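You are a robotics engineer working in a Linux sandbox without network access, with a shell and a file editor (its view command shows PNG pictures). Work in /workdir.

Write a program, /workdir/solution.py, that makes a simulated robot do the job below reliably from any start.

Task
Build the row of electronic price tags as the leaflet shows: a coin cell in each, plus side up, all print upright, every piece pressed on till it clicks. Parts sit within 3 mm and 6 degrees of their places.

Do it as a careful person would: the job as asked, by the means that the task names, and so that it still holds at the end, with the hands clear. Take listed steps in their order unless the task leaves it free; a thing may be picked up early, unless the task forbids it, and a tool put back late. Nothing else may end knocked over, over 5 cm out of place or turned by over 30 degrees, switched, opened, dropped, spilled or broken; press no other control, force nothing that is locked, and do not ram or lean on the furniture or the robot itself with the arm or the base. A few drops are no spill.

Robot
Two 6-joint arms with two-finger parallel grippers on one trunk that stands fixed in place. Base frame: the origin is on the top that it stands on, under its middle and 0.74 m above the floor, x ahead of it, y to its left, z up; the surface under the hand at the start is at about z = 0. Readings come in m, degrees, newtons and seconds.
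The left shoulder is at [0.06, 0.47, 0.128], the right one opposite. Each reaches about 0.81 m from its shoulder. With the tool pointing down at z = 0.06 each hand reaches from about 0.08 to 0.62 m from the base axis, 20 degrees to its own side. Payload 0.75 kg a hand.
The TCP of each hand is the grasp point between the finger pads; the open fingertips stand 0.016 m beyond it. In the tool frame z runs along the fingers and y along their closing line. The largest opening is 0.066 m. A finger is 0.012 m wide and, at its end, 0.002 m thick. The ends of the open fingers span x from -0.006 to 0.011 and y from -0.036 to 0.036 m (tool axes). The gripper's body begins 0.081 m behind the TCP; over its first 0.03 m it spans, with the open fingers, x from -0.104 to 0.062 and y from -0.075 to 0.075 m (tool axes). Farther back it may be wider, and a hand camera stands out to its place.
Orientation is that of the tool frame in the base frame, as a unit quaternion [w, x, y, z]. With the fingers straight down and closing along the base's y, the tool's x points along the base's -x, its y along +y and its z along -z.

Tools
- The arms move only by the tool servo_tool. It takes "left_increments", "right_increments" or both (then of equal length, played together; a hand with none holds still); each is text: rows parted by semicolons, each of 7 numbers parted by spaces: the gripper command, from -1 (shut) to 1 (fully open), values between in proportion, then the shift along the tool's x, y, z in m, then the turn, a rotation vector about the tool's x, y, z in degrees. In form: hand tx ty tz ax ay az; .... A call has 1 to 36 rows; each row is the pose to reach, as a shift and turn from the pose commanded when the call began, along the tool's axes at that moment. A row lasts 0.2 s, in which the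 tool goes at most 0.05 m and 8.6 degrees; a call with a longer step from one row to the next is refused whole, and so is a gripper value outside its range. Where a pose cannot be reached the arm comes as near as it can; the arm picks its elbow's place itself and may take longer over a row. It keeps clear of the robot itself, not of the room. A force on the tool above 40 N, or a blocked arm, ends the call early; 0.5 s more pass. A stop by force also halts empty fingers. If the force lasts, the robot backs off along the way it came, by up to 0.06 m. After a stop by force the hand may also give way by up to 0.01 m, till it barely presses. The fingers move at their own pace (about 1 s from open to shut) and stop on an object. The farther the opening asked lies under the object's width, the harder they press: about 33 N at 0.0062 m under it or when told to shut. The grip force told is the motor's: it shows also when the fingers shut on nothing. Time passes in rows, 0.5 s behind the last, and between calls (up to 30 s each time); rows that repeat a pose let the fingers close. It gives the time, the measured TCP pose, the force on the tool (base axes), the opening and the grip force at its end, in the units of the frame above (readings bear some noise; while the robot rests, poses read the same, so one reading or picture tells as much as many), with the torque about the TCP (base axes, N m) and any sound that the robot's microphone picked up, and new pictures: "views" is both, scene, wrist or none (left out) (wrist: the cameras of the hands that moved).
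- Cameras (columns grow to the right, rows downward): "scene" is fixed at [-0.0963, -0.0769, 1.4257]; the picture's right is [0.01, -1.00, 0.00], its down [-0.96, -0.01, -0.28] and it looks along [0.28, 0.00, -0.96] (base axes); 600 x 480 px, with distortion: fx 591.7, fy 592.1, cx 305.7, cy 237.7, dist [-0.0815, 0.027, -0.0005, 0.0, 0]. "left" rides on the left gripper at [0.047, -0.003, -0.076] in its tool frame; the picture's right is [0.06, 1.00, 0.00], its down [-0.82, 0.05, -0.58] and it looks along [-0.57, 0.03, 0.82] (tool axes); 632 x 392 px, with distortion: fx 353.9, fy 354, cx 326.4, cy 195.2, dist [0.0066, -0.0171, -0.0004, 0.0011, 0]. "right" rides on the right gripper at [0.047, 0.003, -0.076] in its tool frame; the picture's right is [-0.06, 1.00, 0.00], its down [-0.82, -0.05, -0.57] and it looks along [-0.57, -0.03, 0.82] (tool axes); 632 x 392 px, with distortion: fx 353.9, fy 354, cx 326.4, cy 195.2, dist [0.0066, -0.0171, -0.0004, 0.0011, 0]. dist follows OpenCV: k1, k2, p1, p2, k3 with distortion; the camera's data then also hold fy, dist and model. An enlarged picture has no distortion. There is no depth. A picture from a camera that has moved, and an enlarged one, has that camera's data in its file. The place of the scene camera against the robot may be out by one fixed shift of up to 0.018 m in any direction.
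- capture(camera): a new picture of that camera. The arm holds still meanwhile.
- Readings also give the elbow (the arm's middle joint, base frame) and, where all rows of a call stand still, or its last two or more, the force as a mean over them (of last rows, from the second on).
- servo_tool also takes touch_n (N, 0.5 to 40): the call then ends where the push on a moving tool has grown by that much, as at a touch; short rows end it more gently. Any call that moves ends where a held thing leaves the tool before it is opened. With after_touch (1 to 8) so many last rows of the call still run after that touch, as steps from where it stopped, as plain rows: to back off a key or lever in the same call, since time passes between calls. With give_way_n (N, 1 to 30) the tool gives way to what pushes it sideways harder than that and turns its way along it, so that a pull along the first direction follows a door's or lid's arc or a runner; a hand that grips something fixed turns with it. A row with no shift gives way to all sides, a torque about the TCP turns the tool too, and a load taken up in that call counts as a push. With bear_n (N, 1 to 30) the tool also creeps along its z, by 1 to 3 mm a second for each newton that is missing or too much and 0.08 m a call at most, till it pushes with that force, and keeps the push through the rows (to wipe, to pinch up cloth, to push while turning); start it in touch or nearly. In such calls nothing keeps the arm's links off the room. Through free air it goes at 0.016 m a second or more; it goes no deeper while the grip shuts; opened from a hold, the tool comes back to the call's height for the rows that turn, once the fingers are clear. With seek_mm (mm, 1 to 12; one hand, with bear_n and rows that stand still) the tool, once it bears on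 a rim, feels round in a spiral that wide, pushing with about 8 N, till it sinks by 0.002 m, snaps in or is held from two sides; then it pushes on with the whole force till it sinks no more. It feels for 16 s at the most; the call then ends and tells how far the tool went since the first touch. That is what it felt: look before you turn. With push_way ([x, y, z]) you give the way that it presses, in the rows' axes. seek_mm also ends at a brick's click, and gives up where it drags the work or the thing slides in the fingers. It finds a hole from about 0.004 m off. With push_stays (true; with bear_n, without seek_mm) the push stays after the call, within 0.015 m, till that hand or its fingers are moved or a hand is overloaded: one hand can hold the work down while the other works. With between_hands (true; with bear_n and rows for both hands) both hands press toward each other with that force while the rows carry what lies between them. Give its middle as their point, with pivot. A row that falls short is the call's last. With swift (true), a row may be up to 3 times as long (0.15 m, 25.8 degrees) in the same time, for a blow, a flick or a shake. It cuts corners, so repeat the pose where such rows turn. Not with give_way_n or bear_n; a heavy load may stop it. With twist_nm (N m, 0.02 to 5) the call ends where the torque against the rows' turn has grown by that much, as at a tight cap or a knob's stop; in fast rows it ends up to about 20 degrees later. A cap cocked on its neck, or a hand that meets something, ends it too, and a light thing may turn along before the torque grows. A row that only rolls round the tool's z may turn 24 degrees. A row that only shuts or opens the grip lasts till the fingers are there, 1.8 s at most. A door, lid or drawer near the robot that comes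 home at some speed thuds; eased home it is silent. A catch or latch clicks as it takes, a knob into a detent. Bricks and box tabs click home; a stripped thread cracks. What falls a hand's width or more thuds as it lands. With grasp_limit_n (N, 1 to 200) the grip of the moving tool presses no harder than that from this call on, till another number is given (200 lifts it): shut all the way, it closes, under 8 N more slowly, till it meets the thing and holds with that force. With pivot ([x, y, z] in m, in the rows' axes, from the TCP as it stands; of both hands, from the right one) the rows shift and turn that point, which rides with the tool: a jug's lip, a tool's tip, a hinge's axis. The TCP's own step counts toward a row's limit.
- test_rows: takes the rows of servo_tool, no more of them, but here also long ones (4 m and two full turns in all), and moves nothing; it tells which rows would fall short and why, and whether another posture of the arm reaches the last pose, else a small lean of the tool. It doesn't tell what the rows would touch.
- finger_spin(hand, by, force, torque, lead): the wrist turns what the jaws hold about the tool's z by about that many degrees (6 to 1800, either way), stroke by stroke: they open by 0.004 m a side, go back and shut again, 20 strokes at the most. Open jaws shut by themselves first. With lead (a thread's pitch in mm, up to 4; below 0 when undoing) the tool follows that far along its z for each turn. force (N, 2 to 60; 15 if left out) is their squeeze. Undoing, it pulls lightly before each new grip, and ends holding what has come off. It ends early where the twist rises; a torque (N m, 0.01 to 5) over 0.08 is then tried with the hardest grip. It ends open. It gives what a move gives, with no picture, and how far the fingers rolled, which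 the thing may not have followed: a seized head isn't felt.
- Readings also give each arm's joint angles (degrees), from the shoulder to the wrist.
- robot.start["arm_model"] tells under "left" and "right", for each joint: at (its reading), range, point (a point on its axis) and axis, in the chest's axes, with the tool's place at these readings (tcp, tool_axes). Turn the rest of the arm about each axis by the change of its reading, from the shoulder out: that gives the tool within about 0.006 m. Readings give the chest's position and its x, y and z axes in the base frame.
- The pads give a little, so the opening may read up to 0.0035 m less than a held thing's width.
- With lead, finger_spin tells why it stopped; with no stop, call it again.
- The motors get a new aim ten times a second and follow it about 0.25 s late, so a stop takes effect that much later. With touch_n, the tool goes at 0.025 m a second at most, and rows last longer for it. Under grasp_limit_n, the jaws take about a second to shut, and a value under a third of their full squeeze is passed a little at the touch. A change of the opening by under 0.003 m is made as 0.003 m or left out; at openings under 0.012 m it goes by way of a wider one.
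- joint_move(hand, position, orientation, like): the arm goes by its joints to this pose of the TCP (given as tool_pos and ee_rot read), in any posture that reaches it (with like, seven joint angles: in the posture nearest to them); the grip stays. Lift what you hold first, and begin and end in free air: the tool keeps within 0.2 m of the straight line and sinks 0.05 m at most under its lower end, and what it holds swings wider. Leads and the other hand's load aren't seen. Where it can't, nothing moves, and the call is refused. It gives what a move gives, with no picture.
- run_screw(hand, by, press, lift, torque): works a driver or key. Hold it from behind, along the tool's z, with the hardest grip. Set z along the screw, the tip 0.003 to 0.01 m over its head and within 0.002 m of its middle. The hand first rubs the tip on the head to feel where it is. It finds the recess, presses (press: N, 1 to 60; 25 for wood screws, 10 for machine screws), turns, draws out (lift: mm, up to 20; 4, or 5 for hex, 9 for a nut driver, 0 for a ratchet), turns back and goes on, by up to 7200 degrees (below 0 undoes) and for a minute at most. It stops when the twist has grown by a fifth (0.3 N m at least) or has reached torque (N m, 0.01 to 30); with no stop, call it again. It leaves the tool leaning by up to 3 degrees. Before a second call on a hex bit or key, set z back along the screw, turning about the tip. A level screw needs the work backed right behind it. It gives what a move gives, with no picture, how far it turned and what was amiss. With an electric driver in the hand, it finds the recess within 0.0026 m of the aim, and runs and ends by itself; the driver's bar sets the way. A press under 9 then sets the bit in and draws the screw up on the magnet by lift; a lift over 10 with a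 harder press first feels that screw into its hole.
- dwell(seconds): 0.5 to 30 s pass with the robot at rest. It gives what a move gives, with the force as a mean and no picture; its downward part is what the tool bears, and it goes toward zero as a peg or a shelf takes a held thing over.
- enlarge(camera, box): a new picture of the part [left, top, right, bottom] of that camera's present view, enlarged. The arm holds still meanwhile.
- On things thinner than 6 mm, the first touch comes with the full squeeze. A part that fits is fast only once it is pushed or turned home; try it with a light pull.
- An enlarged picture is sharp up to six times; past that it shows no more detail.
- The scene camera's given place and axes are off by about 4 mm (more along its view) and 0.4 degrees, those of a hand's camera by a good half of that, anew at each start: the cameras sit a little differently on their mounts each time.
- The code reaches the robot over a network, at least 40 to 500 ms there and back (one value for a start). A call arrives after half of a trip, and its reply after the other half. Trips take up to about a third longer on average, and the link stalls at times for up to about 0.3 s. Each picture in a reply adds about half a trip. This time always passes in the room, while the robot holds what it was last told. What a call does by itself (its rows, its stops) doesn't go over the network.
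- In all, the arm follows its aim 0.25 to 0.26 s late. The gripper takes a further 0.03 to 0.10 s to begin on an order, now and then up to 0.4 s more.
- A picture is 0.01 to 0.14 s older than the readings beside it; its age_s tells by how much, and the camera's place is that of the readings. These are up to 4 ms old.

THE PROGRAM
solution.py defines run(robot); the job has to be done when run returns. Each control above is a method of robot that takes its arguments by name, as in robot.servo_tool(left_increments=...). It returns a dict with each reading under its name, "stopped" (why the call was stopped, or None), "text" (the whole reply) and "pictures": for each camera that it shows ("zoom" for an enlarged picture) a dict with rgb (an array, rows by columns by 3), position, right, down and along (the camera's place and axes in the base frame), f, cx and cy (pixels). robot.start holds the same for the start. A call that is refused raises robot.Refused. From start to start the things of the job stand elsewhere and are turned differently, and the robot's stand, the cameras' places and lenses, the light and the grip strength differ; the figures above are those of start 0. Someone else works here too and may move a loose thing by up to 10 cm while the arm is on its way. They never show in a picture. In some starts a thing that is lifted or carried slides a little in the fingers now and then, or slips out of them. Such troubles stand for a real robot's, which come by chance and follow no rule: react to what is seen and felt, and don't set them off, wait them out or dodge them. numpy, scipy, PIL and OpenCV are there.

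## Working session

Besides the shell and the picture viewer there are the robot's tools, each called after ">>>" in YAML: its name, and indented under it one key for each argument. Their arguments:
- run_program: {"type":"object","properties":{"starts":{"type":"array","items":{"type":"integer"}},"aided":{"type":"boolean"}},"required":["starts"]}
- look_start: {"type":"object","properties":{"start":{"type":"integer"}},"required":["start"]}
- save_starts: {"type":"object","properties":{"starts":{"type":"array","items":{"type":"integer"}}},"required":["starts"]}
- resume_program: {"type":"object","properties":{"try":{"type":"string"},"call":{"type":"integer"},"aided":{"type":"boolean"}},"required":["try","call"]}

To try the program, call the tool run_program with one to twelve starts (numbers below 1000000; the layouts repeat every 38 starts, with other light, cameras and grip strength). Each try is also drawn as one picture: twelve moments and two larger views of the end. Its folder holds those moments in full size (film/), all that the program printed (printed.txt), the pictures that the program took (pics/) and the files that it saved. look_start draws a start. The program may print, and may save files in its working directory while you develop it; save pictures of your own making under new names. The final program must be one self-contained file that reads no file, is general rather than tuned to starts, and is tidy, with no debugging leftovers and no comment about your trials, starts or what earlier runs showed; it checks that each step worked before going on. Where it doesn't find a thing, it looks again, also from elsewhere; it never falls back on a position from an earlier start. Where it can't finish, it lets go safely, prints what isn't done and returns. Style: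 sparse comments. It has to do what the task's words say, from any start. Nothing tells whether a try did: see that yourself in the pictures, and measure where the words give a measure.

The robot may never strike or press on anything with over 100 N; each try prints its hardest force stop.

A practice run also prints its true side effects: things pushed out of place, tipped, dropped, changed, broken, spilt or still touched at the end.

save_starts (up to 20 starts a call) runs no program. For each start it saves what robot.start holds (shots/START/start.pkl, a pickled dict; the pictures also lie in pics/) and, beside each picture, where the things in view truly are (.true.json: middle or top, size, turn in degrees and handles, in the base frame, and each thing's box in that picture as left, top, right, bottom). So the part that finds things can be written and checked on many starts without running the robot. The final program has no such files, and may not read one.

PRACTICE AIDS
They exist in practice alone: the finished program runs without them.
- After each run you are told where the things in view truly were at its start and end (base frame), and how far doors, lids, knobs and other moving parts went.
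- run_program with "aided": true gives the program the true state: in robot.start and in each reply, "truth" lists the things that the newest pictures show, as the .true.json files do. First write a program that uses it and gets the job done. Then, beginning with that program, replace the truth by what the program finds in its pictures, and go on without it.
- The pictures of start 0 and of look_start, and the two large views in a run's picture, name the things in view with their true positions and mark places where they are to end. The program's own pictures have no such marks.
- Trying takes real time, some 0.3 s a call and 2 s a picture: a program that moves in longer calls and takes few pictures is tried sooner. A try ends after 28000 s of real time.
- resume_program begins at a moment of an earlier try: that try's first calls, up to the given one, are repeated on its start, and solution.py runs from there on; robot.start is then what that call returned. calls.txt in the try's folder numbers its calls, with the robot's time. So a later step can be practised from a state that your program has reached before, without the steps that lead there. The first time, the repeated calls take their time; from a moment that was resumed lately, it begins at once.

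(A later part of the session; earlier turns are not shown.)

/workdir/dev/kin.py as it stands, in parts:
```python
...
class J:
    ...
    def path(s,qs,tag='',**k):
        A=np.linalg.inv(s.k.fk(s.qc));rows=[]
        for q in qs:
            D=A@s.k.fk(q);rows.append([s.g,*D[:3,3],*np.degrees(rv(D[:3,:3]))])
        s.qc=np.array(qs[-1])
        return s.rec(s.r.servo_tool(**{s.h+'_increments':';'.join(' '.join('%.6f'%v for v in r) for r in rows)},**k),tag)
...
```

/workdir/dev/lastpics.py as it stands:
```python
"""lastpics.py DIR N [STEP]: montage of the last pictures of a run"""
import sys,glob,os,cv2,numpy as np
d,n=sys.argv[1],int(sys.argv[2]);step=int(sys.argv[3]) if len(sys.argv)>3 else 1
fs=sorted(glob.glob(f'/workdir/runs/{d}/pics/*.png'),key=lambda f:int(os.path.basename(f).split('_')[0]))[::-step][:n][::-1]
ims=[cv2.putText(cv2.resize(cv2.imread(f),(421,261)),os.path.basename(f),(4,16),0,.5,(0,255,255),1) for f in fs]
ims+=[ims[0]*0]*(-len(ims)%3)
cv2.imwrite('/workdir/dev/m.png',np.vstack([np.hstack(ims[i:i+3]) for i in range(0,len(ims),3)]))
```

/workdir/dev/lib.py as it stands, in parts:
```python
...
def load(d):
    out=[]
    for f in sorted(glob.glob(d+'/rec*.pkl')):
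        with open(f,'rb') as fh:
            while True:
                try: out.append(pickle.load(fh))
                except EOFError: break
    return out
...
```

>>> run_program:
  starts: [1012,1013,1014,1015,1016,1017,1018,1019,1020,1028,1036,1037]
  aided: false

```text
start 1012: the program ran to its end; ended at 1002 s after 550 calls; force stops 0; side effects: none; picture: runs/042_start1012/film.png
truly, at the start (base frame, m): tag rail middle [0.37, 0.056, 0.007], turned -82.0 degrees; coin cell middle [0.22, 0.066, 0.016], turned -92.0 degrees; coin cell middle [0.219, 0.016, 0.016], turned -92.0 degrees; coin cell middle [0.217, -0.033, 0.016], turned -92.0 degrees; coin cell middle [0.216, -0.083, 0.016], turned -92.0 degrees; end stop middle [0.279, 0.266, 0.01], turned 86.0 degrees; tag back middle [0.173, 0.193, 0.006], turned 164.0 degrees; noodle sauce tag front middle [0.317, -0.124, 0.006], turned -141.0 degrees; tag back middle [0.111, 0.279, 0.006], turned -67.0 degrees; pickled greens tag front middle [0.17, -0.254, 0.005], turned -148.0 degrees; sale flag middle [0.231, -0.367, 0.008], turned -49.0 degrees; tag back middle [0.359, 0.302, 0.007], turned 36.0 degrees; stock powder tag front middle [0.27, -0.496, 0.005], turned 0.0 degrees; tag back middle [0.234, 0.324, 0.006], turned -175.0 degrees; table salt tag front middle [0.306, -0.307, 0.005], turned 87.0 degrees; end stop middle [0.101, 0.003, 0.008], turned 0.0 degrees
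truly, at the end (base frame, m): tag rail middle [0.364, 0.055, 0.007], turned -82.0 degrees; end stop middle [0.338, 0.239, 0.015], turned -82.0 degrees; tag back middle [0.345, 0.189, 0.013], turned -83.0 degrees; noodle sauce tag front middle [0.345, 0.189, 0.021], turned -82.0 degrees; tag back middle [0.382, -0.078, 0.013], turned -82.0 degrees; pickled greens tag front middle [0.356, 0.112, 0.021], turned -83.0 degrees; sale flag middle [0.364, 0.055, 0.015], turned -81.0 degrees; tag back middle [0.356, 0.112, 0.013], turned -83.0 degrees; stock powder tag front middle [0.371, -0.001, 0.021], turned -82.0 degrees; tag back middle [0.371, -0.001, 0.013], turned -83.0 degrees; table salt tag front middle [0.382, -0.078, 0.021], turned -82.0 degrees; end stop middle [0.389, -0.128, 0.015], turned 97.0 degrees; price tag chart middle [0.583, -0.24, 0.133], turned -93.0 degrees; price tag leaflet middle [0.586, 0.237, 0.133], turned -89.0 degrees

start 1013: the program ran to its end; ended at 1156 s after 636 calls; force stops 0; side effects: none; picture: runs/042_start1013/film.png
truly, at the start (base frame, m): tag rail middle [0.361, 0.134, 0.007], turned -96.0 degrees; coin cell middle [0.249, 0.071, 0.016], turned -98.0 degrees; coin cell middle [0.242, 0.022, 0.016], turned -98.0 degrees; coin cell middle [0.235, -0.028, 0.016], turned -98.0 degrees; coin cell middle [0.228, -0.077, 0.016], turned -98.0 degrees; end stop middle [0.475, -0.028, 0.008], turned 121.0 degrees; tag back middle [0.279, 0.416, 0.006], turned -153.0 degrees; noodle sauce tag front middle [0.269, -0.362, 0.005], turned 109.0 degrees; tag back middle [0.252, 0.34, 0.006], turned -171.0 degrees; pickled greens tag front middle [0.085, -0.193, 0.005], turned 6.0 degrees; sale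 flag middle [0.48, -0.125, 0.008], turned 158.0 degrees; tag back middle [0.47, 0.305, 0.006], turned -52.0 degrees; stock powder tag front middle [0.409, -0.342, 0.005], turned 1.0 degrees; tag back middle [0.227, 0.223, 0.006], turned -40.0 degrees; table salt tag front middle [0.41, -0.197, 0.008], turned -114.0 degrees; end stop middle [0.456, -0.293, 0.008], turned -95.0 degrees
truly, at the end (base frame, m): tag rail middle [0.362, 0.142, 0.007], turned -92.0 degrees; end stop middle [0.368, 0.327, 0.015], turned -91.0 degrees; tag back middle [0.367, 0.277, 0.013], turned -91.0 degrees; noodle sauce tag front middle [0.367, 0.277, 0.021], turned -92.0 degrees; pickled greens tag front middle [0.364, 0.199, 0.021], turned -92.0 degrees; tag back middle [0.36, 0.085, 0.013], turned -92.0 degrees; stock powder tag front middle [0.36, 0.085, 0.021], turned -92.0 degrees; tag back middle [0.358, 0.007, 0.013], turned -92.0 degrees; table salt tag front middle [0.358, 0.007, 0.021], turned -92.0 degrees; end stop middle [0.356, -0.043, 0.015], turned 87.0 degrees; price tag chart middle [0.647, -0.257, 0.133], turned -94.0 degrees
Setback: a stop part didn't go home

start 1014: the program ran to its end; ended at 1058 s after 574 calls; force stops 0; side effects: none; picture: runs/042_start1014/film.png
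truly, at the start (base frame, m): tag rail middle [0.333, 0.018, 0.007], turned -92.0 degrees; coin cell middle [0.235, 0.034, 0.016], turned -93.0 degrees; coin cell middle [0.232, -0.016, 0.016], turned -93.0 degrees; coin cell middle [0.229, -0.066, 0.016], turned -93.0 degrees; coin cell middle [0.227, -0.116, 0.016], turned -93.0 degrees; end stop middle [0.424, 0.439, 0.008], turned 156.0 degrees; tag back middle [0.223, 0.404, 0.006], turned -83.0 degrees; noodle sauce tag front middle [0.128, 0.022, 0.005], turned 23.0 degrees; tag back middle [0.216, 0.305, 0.006], turned 75.0 degrees; pickled greens tag front middle [0.141, -0.175, 0.005], turned 130.0 degrees; sale flag middle [0.429, 0.003, 0.008], turned -115.0 degrees; tag back middle [0.195, 0.122, 0.006], turned -4.0 degrees; stock powder tag front middle [0.408, -0.451, 0.005], turned 109.0 degrees; tag back middle [0.327, 0.394, 0.006], turned -64.0 degrees; table salt tag front middle [0.423, -0.32, 0.005], turned -30.0 degrees; end stop middle [0.102, -0.292, 0.008], turned 109.0 degrees
truly, at the end (base frame, m): tag rail middle [0.32, 0.005, 0.007], turned -92.0 degrees; end stop middle [0.328, 0.189, 0.015], turned -91.0 degrees; tag back middle [0.314, -0.13, 0.013], turned -92.0 degrees; noodle sauce tag front middle [0.325, 0.139, 0.021], turned -93.0 degrees; pickled greens tag front middle [0.322, 0.062, 0.021], turned -92.0 degrees; sale flag middle [0.32, 0.005, 0.015], turned -92.0 degrees; tag back middle [0.317, -0.052, 0.013], turned -93.0 degrees; stock powder tag front middle [0.317, -0.052, 0.021], turned -92.0 degrees; tag back middle [0.325, 0.139, 0.013], turned -93.0 degrees; table salt tag front middle [0.314, -0.13, 0.021], turned -93.0 degrees; end stop middle [0.312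, -0.18, 0.015], turned -91.0 degrees; price tag leaflet middle [0.577, 0.263, 0.133], turned -92.0 degrees; price tag chart middle [0.596, -0.235, 0.133], turned -86.0 degrees

start 1015: the program ran to its end; ended at 1106 s after 513 calls; force stops 0; side effects: none; picture: runs/042_start1015/film.png
truly, at the start (base frame, m): tag rail middle [0.415, -0.026, 0.007], turned -102.0 degrees; coin cell middle [0.27, 0.025, 0.016], turned -90.0 degrees; coin cell middle [0.27, -0.025, 0.016], turned -90.0 degrees; coin cell middle [0.27, -0.075, 0.016], turned -90.0 degrees; coin cell middle [0.27, -0.125, 0.016], turned -90.0 degrees; end stop middle [0.464, 0.251, 0.008], turned 86.0 degrees; tag back middle [0.246, 0.142, 0.006], turned 37.0 degrees; noodle sauce tag front middle [0.332, -0.357, 0.005], turned -4.0 degrees; tag back middle [0.189, 0.035, 0.006], turned 26.0 degrees; pickled greens tag front middle [0.238, -0.395, 0.005], turned 32.0 degrees; sale flag middle [0.407, -0.443, 0.008], turned -59.0 degrees; tag back middle [0.235, 0.365, 0.006], turned -38.0 degrees; stock powder tag front middle [0.215, -0.208, 0.005], turned 119.0 degrees; tag back middle [0.29, 0.255, 0.006], turned 173.0 degrees; table salt tag front middle [0.473, -0.367, 0.005], turned -142.0 degrees; end stop middle [0.328, -0.167, 0.01], turned -107.0 degrees
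truly, at the end (base frame, m): tag rail middle [0.415, -0.026, 0.007], turned -102.0 degrees; end stop middle [0.452, 0.155, 0.015], turned -100.0 degrees; tag back middle [0.442, 0.106, 0.013], turned -102.0 degrees; noodle sauce tag front middle [0.442, 0.106, 0.021], turned -101.0 degrees; tag back middle [0.404, -0.082, 0.013], turned -102.0 degrees; pickled greens tag front middle [0.427, 0.029, 0.021], turned -101.0 degrees; sale flag middle [0.415, -0.026, 0.015], turned -102.0 degrees; tag back middle [0.388, -0.159, 0.013], turned -102.0 degrees; stock powder tag front middle [0.404, -0.082, 0.021], turned -102.0 degrees; tag back middle [0.427, 0.029, 0.013], turned -102.0 degrees; table salt tag front middle [0.388, -0.159, 0.021], turned -101.0 degrees; end stop middle [0.378, -0.208, 0.015], turned -101.0 degrees; price tag chart middle [0.64, -0.297, 0.133], turned -86.0 degrees

start 1016: the program ran to its end; ended at 888 s after 513 calls; force stops 0; side effects: none; picture: runs/042_start1016/film.png
truly, at the start (base frame, m): tag rail middle [0.39, -0.05, 0.007], turned -90.0 degrees; coin cell middle [0.273, 0.051, 0.016], turned -91.0 degrees; coin cell middle [0.272, 0.001, 0.016], turned -91.0 degrees; coin cell middle [0.271, -0.049, 0.016], turned -91.0 degrees; coin cell middle [0.269, -0.099, 0.016], turned -91.0 degrees; end stop middle [0.397, 0.212, 0.008], turned -137.0 degrees; tag back middle [0.25, 0.383, 0.006], turned -18.0 degrees; noodle sauce tag front middle [0.474, -0.25, 0.005], turned 79.0 degrees; tag back middle [0.141, -0.011, 0.006], turned -77.0 degrees; pickled greens tag front middle [0.218, -0.225, 0.005], turned -78.0 degrees; sale flag middle [0.3, -0.283, 0.008], turned 51.0 degrees; tag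 back middle [0.332, 0.287, 0.006], turned 173.0 degrees; stock powder tag front middle [0.377, -0.401, 0.005], turned -173.0 degrees; tag back middle [0.177, 0.137, 0.006], turned 119.0 degrees; table salt tag front middle [0.116, -0.274, 0.005], turned -116.0 degrees; end stop middle [0.451, 0.056, 0.01], turned -16.0 degrees
truly, at the end (base frame, m): tag rail middle [0.391, -0.048, 0.007], turned -90.0 degrees; end stop middle [0.391, 0.137, 0.015], turned -91.0 degrees; tag back middle [0.391, 0.009, 0.013], turned -90.0 degrees; noodle sauce tag front middle [0.391, 0.087, 0.021], turned -90.0 degrees; tag back middle [0.39, -0.105, 0.013], turned -90.0 degrees; pickled greens tag front middle [0.391, 0.009, 0.021], turned -90.0 degrees; sale flag middle [0.391, -0.048, 0.015], turned -90.0 degrees; tag back middle [0.391, 0.087, 0.013], turned -90.0 degrees; stock powder tag front middle [0.39, -0.105, 0.021], turned -90.0 degrees; tag back middle [0.39, -0.183, 0.013], turned -91.0 degrees; table salt tag front middle [0.39, -0.183, 0.021], turned -90.0 degrees; end stop middle [0.39, -0.233, 0.015], turned -90.0 degrees; price tag chart middle [0.623, -0.28, 0.133], turned -93.0 degrees; price tag leaflet middle [0.576, 0.199, 0.133], turned -90.0 degrees

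start 1017: the program ran to its end; ended at 961 s after 533 calls; force stops 0; side effects: none; picture: runs/042_start1017/film.png
truly, at the start (base frame, m): tag rail middle [0.39, -0.05, 0.007], turned -90.0 degrees; coin cell middle [0.285, 0.03, 0.016], turned -122.0 degrees; coin cell middle [0.258, -0.012, 0.016], turned -122.0 degrees; coin cell middle [0.232, -0.054, 0.016], turned -122.0 degrees; coin cell middle [0.206, -0.097, 0.016], turned -122.0 degrees; end stop middle [0.189, 0.147, 0.008], turned 136.0 degrees; tag back middle [0.084, 0.133, 0.006], turned -65.0 degrees; noodle sauce tag front middle [0.38, -0.338, 0.005], turned 146.0 degrees; tag back middle [0.348, 0.376, 0.006], turned -119.0 degrees; pickled greens tag front middle [0.479, -0.07, 0.005], turned 82.0 degrees; sale flag middle [0.357, -0.451, 0.008], turned 49.0 degrees; tag back middle [0.309, 0.235, 0.006], turned -105.0 degrees; stock powder tag front middle [0.472, -0.433, 0.005], turned 64.0 degrees; tag back middle [0.467, 0.261, 0.006], turned 113.0 degrees; table salt tag front middle [0.291, -0.232, 0.005], turned 85.0 degrees; end stop middle [0.214, -0.261, 0.008], turned -46.0 degrees
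truly, at the end (base frame, m): tag rail middle [0.39, -0.054, 0.007], turned -90.0 degrees; end stop middle [0.392, 0.131, 0.015], turned -90.0 degrees; tag back middle [0.391, 0.003, 0.013], turned -90.0 degrees; noodle sauce tag front middle [0.391, 0.081, 0.021], turned -90.0 degrees; tag back middle [0.39, -0.111, 0.013], turned -90.0 degrees; pickled greens tag front middle [0.391, 0.003, 0.021], turned -91.0 degrees; sale flag middle [0.39, -0.054, 0.015], turned -91.0 degrees; tag back middle [0.391, 0.081, 0.013], turned -91.0 degrees; stock powder tag front middle [0.39, -0.111, 0.021], turned -90.0 degrees; tag back middle [0.39, -0.189, 0.013], turned -90.0 degrees; table salt tag front middle [0.39, -0.189, 0.021], turned -90.0 degrees; end stop middle [0.389, -0.239, 0.015], turned 89.0 degrees; price tag chart middle [0.64, -0.27, 0.133], turned -84.0 degrees

start 1018: the program ran to its end; ended at 1150 s after 551 calls; force stops 0; side effects: none; picture: runs/042_start1018/film.png
truly, at the start (base frame, m): tag rail middle [0.39, -0.05, 0.007], turned -90.0 degrees; coin cell middle [0.251, 0.015, 0.016], turned -85.0 degrees; coin cell middle [0.255, -0.035, 0.016], turned -85.0 degrees; coin cell middle [0.259, -0.085, 0.016], turned -85.0 degrees; coin cell middle [0.263, -0.135, 0.016], turned -85.0 degrees; end stop middle [0.172, 0.074, 0.008], turned -141.0 degrees; tag back middle [0.275, 0.343, 0.006], turned 112.0 degrees; tag back middle [0.393, 0.404, 0.006], turned -150.0 degrees; pickled greens tag front middle [0.361, -0.457, 0.005], turned -93.0 degrees; sale flag middle [0.454, -0.371, 0.008], turned 110.0 degrees; tag back middle [0.486, 0.309, 0.006], turned 22.0 degrees; stock powder tag front middle [0.361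, -0.315, 0.005], turned -175.0 degrees; tag back middle [0.491, 0.16, 0.006], turned 167.0 degrees; table salt tag front middle [0.237, -0.49, 0.005], turned -12.0 degrees; end stop middle [0.312, 0.014, 0.008], turned 174.0 degrees; rubber mat middle [0.39, -0.05, 0.002], turned -90.0 degrees
truly, at the end (base frame, m): tag rail middle [0.39, -0.055, 0.007], turned -91.0 degrees; end stop middle [0.388, -0.24, 0.015], turned 88.0 degrees; tag back middle [0.391, 0.002, 0.013], turned -91.0 degrees; noodle sauce tag front middle [0.392, 0.08, 0.021], turned -90.0 degrees; tag back middle [0.392, 0.08, 0.013], turned -91.0 degrees; pickled greens tag front middle [0.391, 0.002, 0.021], turned -91.0 degrees; sale flag middle [0.39, -0.055, 0.015], turned -91.0 degrees; tag back middle [0.39, -0.112, 0.013], turned -91.0 degrees; stock powder tag front middle [0.39, -0.112, 0.021], turned -91.0 degrees; tag back middle [0.389, -0.19, 0.013], turned -91.0 degrees; table salt tag front middle [0.389, -0.19, 0.021], turned -90.0 degrees; end stop middle [0.393, 0.13, 0.015], turned -90.0 degrees

start 1019: the program ran to its end; ended at 1108 s after 597 calls; force stops 0; side effects: none; picture: runs/042_start1019/film.png
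truly, at the start (base frame, m): tag rail middle [0.348, -0.083, 0.007], turned 92.0 degrees; coin cell middle [0.273, 0.027, 0.016], turned -90.0 degrees; coin cell middle [0.273, -0.023, 0.016], turned -90.0 degrees; coin cell middle [0.273, -0.073, 0.016], turned -90.0 degrees; coin cell middle [0.273, -0.123, 0.016], turned -90.0 degrees; end stop middle [0.216, -0.038, 0.008], turned 103.0 degrees; tag back middle [0.298, 0.466, 0.006], turned -52.0 degrees; noodle sauce tag front middle [0.183, -0.109, 0.005], turned 30.0 degrees; tag back middle [0.119, 0.146, 0.006], turned 6.0 degrees; pickled greens tag front middle [0.234, -0.217, 0.005], turned 170.0 degrees; sale flag middle [0.539, -0.074, 0.008], turned -165.0 degrees; tag back middle [0.4, 0.277, 0.006], turned 4.0 degrees; stock powder tag front middle [0.24, -0.362, 0.005], turned 72.0 degrees; tag back middle [0.295, 0.363, 0.006], turned -59.0 degrees; table salt tag front middle [0.389, -0.419, 0.005], turned -141.0 degrees; end stop middle [0.167, -0.372, 0.008], turned 135.0 degrees
truly, at the end (base frame, m): tag rail middle [0.345, -0.084, 0.007], turned 92.0 degrees; end stop middle [0.351, -0.269, 0.015], turned -88.0 degrees; tag back middle [0.347, -0.141, 0.013], turned -88.0 degrees; noodle sauce tag front middle [0.34, 0.051, 0.021], turned -88.0 degrees; tag back middle [0.34, 0.051, 0.013], turned -88.0 degrees; pickled greens tag front middle [0.343, -0.027, 0.021], turned -88.0 degrees; sale flag middle [0.345, -0.084, 0.015], turned -88.0 degrees; tag back middle [0.343, -0.027, 0.013], turned -88.0 degrees; stock powder tag front middle [0.347, -0.141, 0.021], turned -88.0 degrees; tag back middle [0.349, -0.219, 0.013], turned -88.0 degrees; table salt tag front middle [0.349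, -0.219, 0.021], turned -88.0 degrees; end stop middle [0.338, 0.101, 0.015], turned -88.0 degrees; price tag chart middle [0.592, -0.342, 0.133], turned -84.0 degrees; header card middle [0.355, 0.795, 0.046], turned 0.0 degrees
Setback: a part wasn't where it had been seen

start 1020: the program ran to its end; ended at 1240 s after 604 calls; force stops 0; side effects: none; picture: runs/042_start1020/film.png
truly, at the start (base frame, m): tag rail middle [0.322, 0.085, 0.007], turned -91.0 degrees; coin cell middle [0.208, 0.07, 0.016], turned -91.0 degrees; coin cell middle [0.207, 0.02, 0.016], turned -91.0 degrees; coin cell middle [0.206, -0.03, 0.016], turned -91.0 degrees; coin cell middle [0.205, -0.08, 0.016], turned -91.0 degrees; end stop middle [0.407, 0.135, 0.01], turned 58.0 degrees; tag back middle [0.101, 0.047, 0.006], turned -62.0 degrees; noodle sauce tag front middle [0.432, -0.198, 0.005], turned 57.0 degrees; tag back middle [0.414, 0.414, 0.006], turned 75.0 degrees; pickled greens tag front middle [0.116, -0.306, 0.005], turned -45.0 degrees; sale flag middle [0.446, -0.071, 0.008], turned 120.0 degrees; tag back middle [0.318, 0.474, 0.006], turned 107.0 degrees; stock powder tag front middle [0.314, -0.299, 0.005], turned -71.0 degrees; tag back middle [0.398, 0.298, 0.006], turned -92.0 degrees; table salt tag front middle [0.327, -0.404, 0.005], turned -51.0 degrees; end stop middle [0.128, -0.089, 0.008], turned 6.0 degrees
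truly, at the end (base frame, m): tag rail middle [0.32, 0.081, 0.007], turned -89.0 degrees; end stop middle [0.318, 0.266, 0.015], turned -89.0 degrees; tag back middle [0.322, -0.054, 0.013], turned -88.0 degrees; noodle sauce tag front middle [0.318, 0.216, 0.021], turned -89.0 degrees; tag back middle [0.318, 0.216, 0.013], turned -89.0 degrees; pickled greens tag front middle [0.319, 0.138, 0.021], turned -89.0 degrees; sale flag middle [0.32, 0.081, 0.015], turned -89.0 degrees; tag back middle [0.319, 0.138, 0.013], turned -89.0 degrees; stock powder tag front middle [0.321, 0.024, 0.021], turned -89.0 degrees; tag back middle [0.321, 0.024, 0.013], turned -89.0 degrees; table salt tag front middle [0.322, -0.054, 0.021], turned -89.0 degrees; end stop middle [0.322, -0.104, 0.015], turned -90.0 degrees; price tag leaflet middle [0.58, 0.285, 0.133], turned -95.0 degrees; price tag chart middle [0.603, -0.261, 0.133], turned -86.0 degrees; header card middle [0.305, 0.845, 0.046], turned 0.0 degrees
Setback: a grasp missed
Setback: a part wasn't where it had been seen
Setback: a stop part didn't go home

start 1028: the program ran to its end; ended at 1189 s after 630 calls; force stops 0; side effects: none; picture: runs/042_start1028/film.png
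truly, at the start (base frame, m): tag rail middle [0.372, -0.082, 0.007], turned -91.0 degrees; coin cell middle [0.277, 0.057, 0.016], turned -94.0 degrees; coin cell middle [0.273, 0.007, 0.016], turned -94.0 degrees; coin cell middle [0.27, -0.042, 0.016], turned -94.0 degrees; coin cell middle [0.266, -0.092, 0.016], turned -94.0 degrees; end stop middle [0.172, -0.03, 0.008], turned 148.0 degrees; tag back middle [0.103, 0.165, 0.006], turned -65.0 degrees; noodle sauce tag front middle [0.145, -0.293, 0.005], turned -108.0 degrees; tag back middle [0.479, 0.339, 0.006], turned -88.0 degrees; pickled greens tag front middle [0.17, -0.166, 0.005], turned -90.0 degrees; sale flag middle [0.465, -0.06, 0.008], turned 53.0 degrees; tag back middle [0.351, 0.409, 0.006], turned -8.0 degrees; stock powder tag front middle [0.45, -0.229, 0.006], turned 162.0 degrees; tag back middle [0.223, 0.145, 0.006], turned -144.0 degrees; table salt tag front middle [0.222, -0.552, 0.005], turned -34.0 degrees; end stop middle [0.478, -0.37, 0.008], turned -175.0 degrees
truly, at the end (base frame, m): tag rail middle [0.368, -0.082, 0.007], turned -90.0 degrees; end stop middle [0.367, -0.267, 0.015], turned -91.0 degrees; tag back middle [0.368, -0.025, 0.013], turned -91.0 degrees; noodle sauce tag front middle [0.369, 0.053, 0.021], turned -90.0 degrees; tag back middle [0.367, -0.217, 0.013], turned -90.0 degrees; pickled greens tag front middle [0.368, -0.025, 0.021], turned -91.0 degrees; sale flag middle [0.368, -0.082, 0.015], turned -91.0 degrees; tag back middle [0.368, -0.139, 0.013], turned -90.0 degrees; stock powder tag front middle [0.368, -0.139, 0.021], turned -90.0 degrees; tag back middle [0.369, 0.053, 0.013], turned -90.0 degrees; table salt tag front middle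 [0.367, -0.217, 0.021], turned -90.0 degrees; end stop middle [0.369, 0.103, 0.015], turned 91.0 degrees
Setback: a part wasn't where it had been seen

start 1036: the program ran to its end; ended at 1140 s after 633 calls; force stops 0; side effects: none; picture: runs/042_start1036/film.png
truly, at the start (base frame, m): tag rail middle [0.308, 0.071, 0.007], turned -91.0 degrees; coin cell middle [0.2, 0.05, 0.016], turned -114.0 degrees; coin cell middle [0.18, 0.004, 0.016], turned -114.0 degrees; coin cell middle [0.159, -0.041, 0.016], turned -114.0 degrees; coin cell middle [0.139, -0.087, 0.016], turned -114.0 degrees; end stop middle [0.373, 0.125, 0.01], turned -79.0 degrees; tag back middle [0.192, 0.448, 0.006], turned -113.0 degrees; noodle sauce tag front middle [0.174, -0.281, 0.005], turned -130.0 degrees; tag back middle [0.107, 0.167, 0.006], turned 88.0 degrees; pickled greens tag front middle [0.321, -0.407, 0.005], turned -141.0 degrees; sale flag middle [0.22, -0.49, 0.008], turned 64.0 degrees; tag back middle [0.218, 0.361, 0.006], turned -177.0 degrees; stock powder tag front middle [0.298, -0.285, 0.005], turned 118.0 degrees; tag back middle [0.222, 0.254, 0.007], turned -32.0 degrees; table salt tag front middle [0.162, -0.162, 0.005], turned 4.0 degrees; end stop middle [0.087, -0.321, 0.008], turned -43.0 degrees
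truly, at the end (base frame, m): tag rail middle [0.31, 0.065, 0.007], turned -91.0 degrees; end stop middle [0.314, 0.25, 0.015], turned 89.0 degrees; noodle sauce tag front middle [0.313, 0.2, 0.021], turned -92.0 degrees; pickled greens tag front middle [0.311, 0.122, 0.021], turned -91.0 degrees; sale flag middle [0.31, 0.065, 0.015], turned -91.0 degrees; tag back middle [0.311, 0.122, 0.013], turned -92.0 degrees; stock powder tag front middle [0.309, 0.008, 0.021], turned -92.0 degrees; tag back middle [0.313, 0.2, 0.013], turned -92.0 degrees; price tag leaflet middle [0.549, 0.247, 0.133], turned -90.0 degrees; price tag chart middle [0.542, -0.225, 0.133], turned -88.0 degrees
Setback: a part wasn't where it had been seen

start 1037: the program ran to its end; ended at 1207 s after 704 calls; force stops 0; side effects: none; picture: runs/042_start1037/film.png
truly, at the start (base frame, m): tag rail middle [0.434, -0.06, 0.007], turned -107.0 degrees; coin cell middle [0.292, 0.031, 0.016], turned -93.0 degrees; coin cell middle [0.29, -0.019, 0.016], turned -93.0 degrees; coin cell middle [0.287, -0.069, 0.016], turned -93.0 degrees; coin cell middle [0.284, -0.119, 0.016], turned -93.0 degrees; end stop middle [0.131, -0.014, 0.008], turned 24.0 degrees; tag back middle [0.475, 0.289, 0.006], turned -19.0 degrees; noodle sauce tag front middle [0.276, -0.271, 0.005], turned 82.0 degrees; tag back middle [0.26, 0.13, 0.006], turned 157.0 degrees; pickled greens tag front middle [0.418, -0.519, 0.005], turned 154.0 degrees; sale flag middle [0.433, -0.411, 0.008], turned 33.0 degrees; tag back middle [0.379, 0.325, 0.006], turned -147.0 degrees; stock powder tag front middle [0.208, -0.223, 0.005], turned 89.0 degrees; tag back middle [0.348, 0.196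, 0.007], turned 95.0 degrees; table salt tag front middle [0.184, -0.37, 0.005], turned 151.0 degrees; end stop middle [0.236, -0.491, 0.008], turned -128.0 degrees
truly, at the end (base frame, m): tag rail middle [0.428, -0.062, 0.007], turned -103.0 degrees; end stop middle [0.386, -0.242, 0.015], turned 77.0 degrees; tag back middle [0.441, -0.006, 0.013], turned -103.0 degrees; noodle sauce tag front middle [0.458, 0.07, 0.021], turned -103.0 degrees; tag back middle [0.415, -0.117, 0.013], turned -102.0 degrees; pickled greens tag front middle [0.441, -0.006, 0.021], turned -103.0 degrees; sale flag middle [0.428, -0.062, 0.015], turned -103.0 degrees; tag back middle [0.398, -0.193, 0.013], turned -103.0 degrees; stock powder tag front middle [0.415, -0.117, 0.021], turned -103.0 degrees; tag back middle [0.458, 0.07, 0.013], turned -104.0 degrees; table salt tag front middle [0.398, -0.193, 0.021], turned -103.0 degrees; end stop middle [0.469, 0.119, 0.015], turned -103.0 degrees; price tag chart middle [0.642, -0.309, 0.133], turned -85.0 degrees
Setback: a part wasn't where it had been seen
Setback: a part wasn't where it had been seen
```

```bash
cd /workdir; cat > dev/_v.py <<'EOF'
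import glob,os,cv2,json,numpy as np
num=lambda f:int(os.path.basename(f).split('_')[0])
rails={1012:(.364,.055,-82),1013:(.362,.138,-94),1014:(.324,.009,-92),1015:(.415,-.026,-102),1016:(.391,-.048,-90),1017:(.39,-.054,-90),1018:(.39,-.055,-91),1019:(.345,-.084,-88),1020:(.32,.081,-89),1028:(.368,-.082,-90),1036:(.31,.065,-91),1037:(.43,-.062,-104)}
ims=[]
for st,(x,y,a) in rails.items():
    a=np.radians(a);ex=np.array([np.cos(a),np.sin(a),0]);ey=np.array([-ex[1],ex[0],0]);o=np.array([x,y,0]);got=[]
    for f in sorted(glob.glob(f'/workdir/runs/042_start{st}/pics/*.json'),key=num):
        if 'scene' in f or num(f)<250:continue
        j=json.load(open(f));p,r,dn,al=(np.array(j[k]) for k in('position','right','down','along'))
        t=p+.089*al-.0055*dn-o
        if .022<abs(t@ey)<.07 and abs(t@ex)<.19 and .04<t[2]<.12 and abs(r@ey)>.9:
            im=cv2.imread(f.replace('.json','.png'));h,s,v=np.median(cv2.cvtColor(im[125:155,295:345],cv2.COLOR_BGR2HSV).reshape(-1,3),0)
            if s>125:continue
            if got and num(f)-got[-1][0]<22:got.pop()
            got.append((num(f),im))
    for n,im in ([(0,im*0)]*4+got)[-4:]:
        ims.append(cv2.putText(cv2.resize(im[:190,135:505],(210,108),interpolation=cv2.INTER_AREA),f'{st} {n}',(2,103),0,.4,(0,255,255),1))
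cv2.imwrite('/workdir/dev/m.png',np.vstack([np.hstack(ims[i:i+8]) for i in range(0,len(ims),8)]))
EOF
python3 dev/lastpics.py 042_start1013 3 3; cp dev/m.png /tmp/a.png; python3 dev/lastpics.py 042_start1036 6 4; cp dev/m.png /tmp/b.png; python3 dev/_v.py; python3 - <<'EOF'
import cv2,numpy as np,glob
ends=[cv2.resize(cv2.imread(sorted(glob.glob(f'/workdir/runs/042_start{s}/film/*.png'))[-1]),(421,337)) for s in (1013,1014,1036)]
cv2.imwrite('/workdir/dev/m2.png',np.vstack([cv2.imread('/tmp/a.png'),cv2.imread('/tmp/b.png'),np.hstack(ends)]))
EOF
```

```text
(no output)
```

View /workdir/dev/m.png

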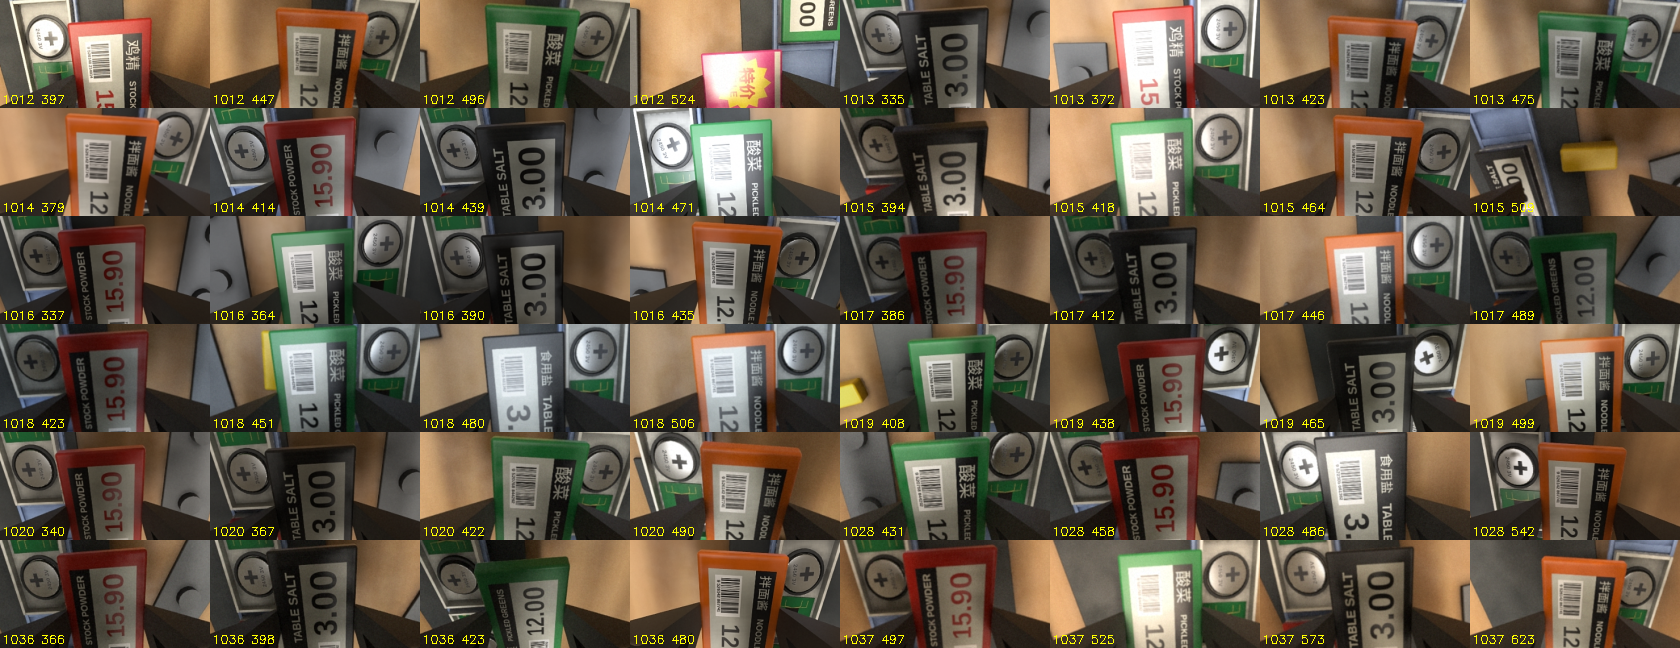

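View /workdir/dev/m2.png

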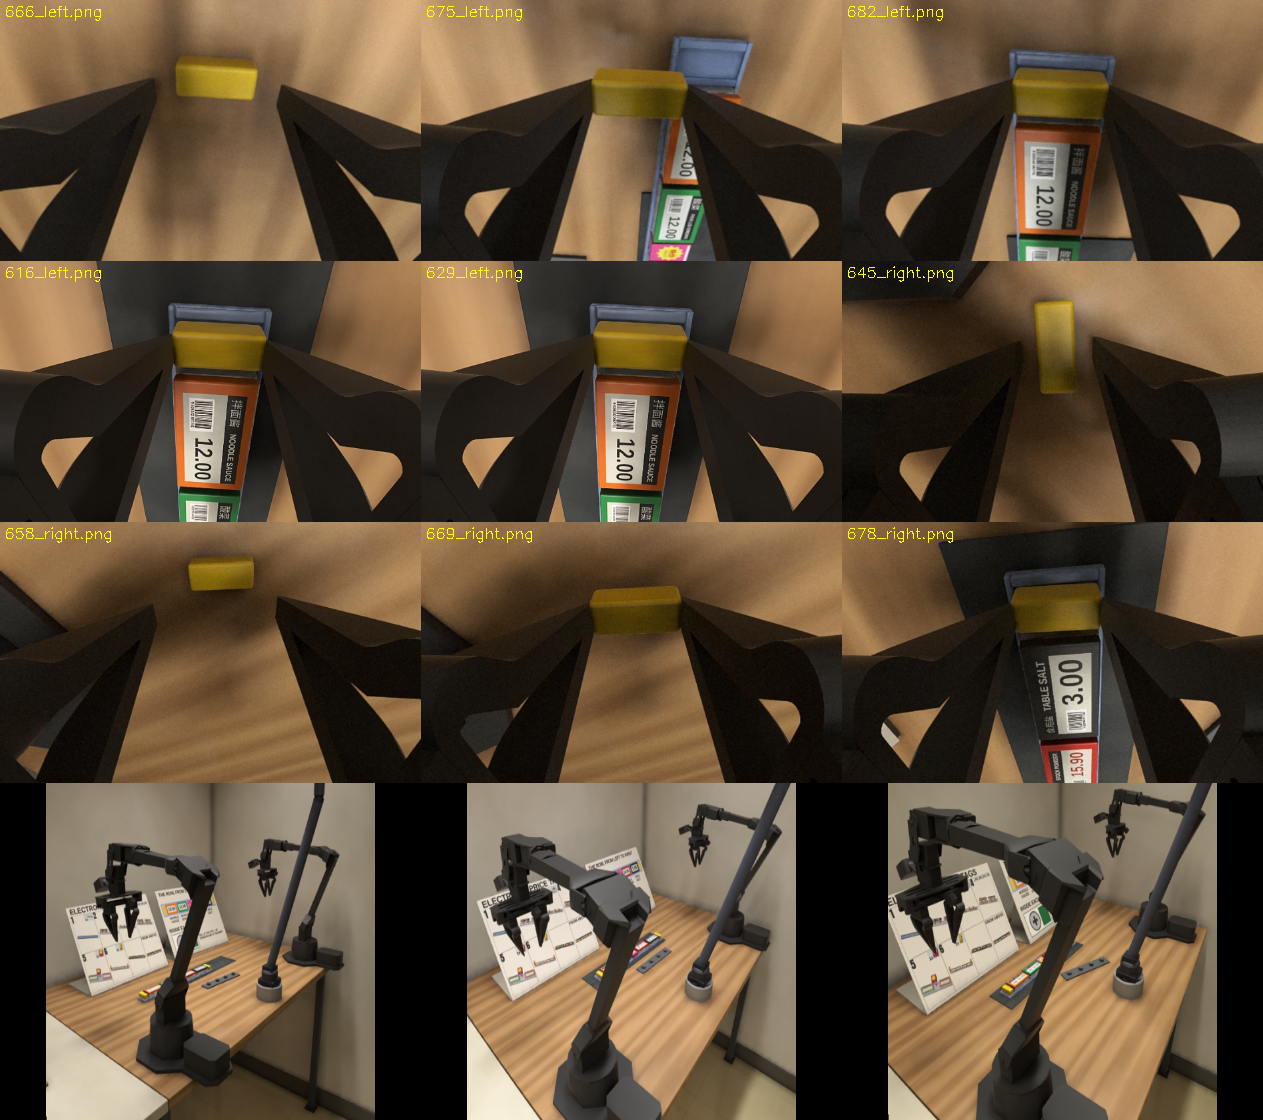

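```bash
cd /workdir; sed -e 's/for st,(x,y,a) in rails.items():/for st,(x,y,a) in [(k,rails[k]) for k in (1012,1015)]:/; s/\[-4:\]/[-5:-1]/' dev/_v.py > dev/_v2.py; python3 dev/_v2.py; cmp solution.py runs/042_start1012/solution.py && echo "solution.py is the file that ran"; grep -nE "trace|TRUTH|truth|open\(|pickle|import " solution.py
```

```text
solution.py is the file that ran
2:from itertools import product
4:import cv2
5:import numpy as np
6:from scipy import linalg, ndimage, special
7:from scipy.spatial.transform import Rotation
```

View /workdir/dev/m.png

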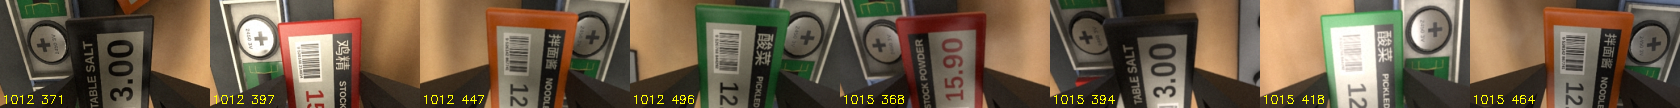

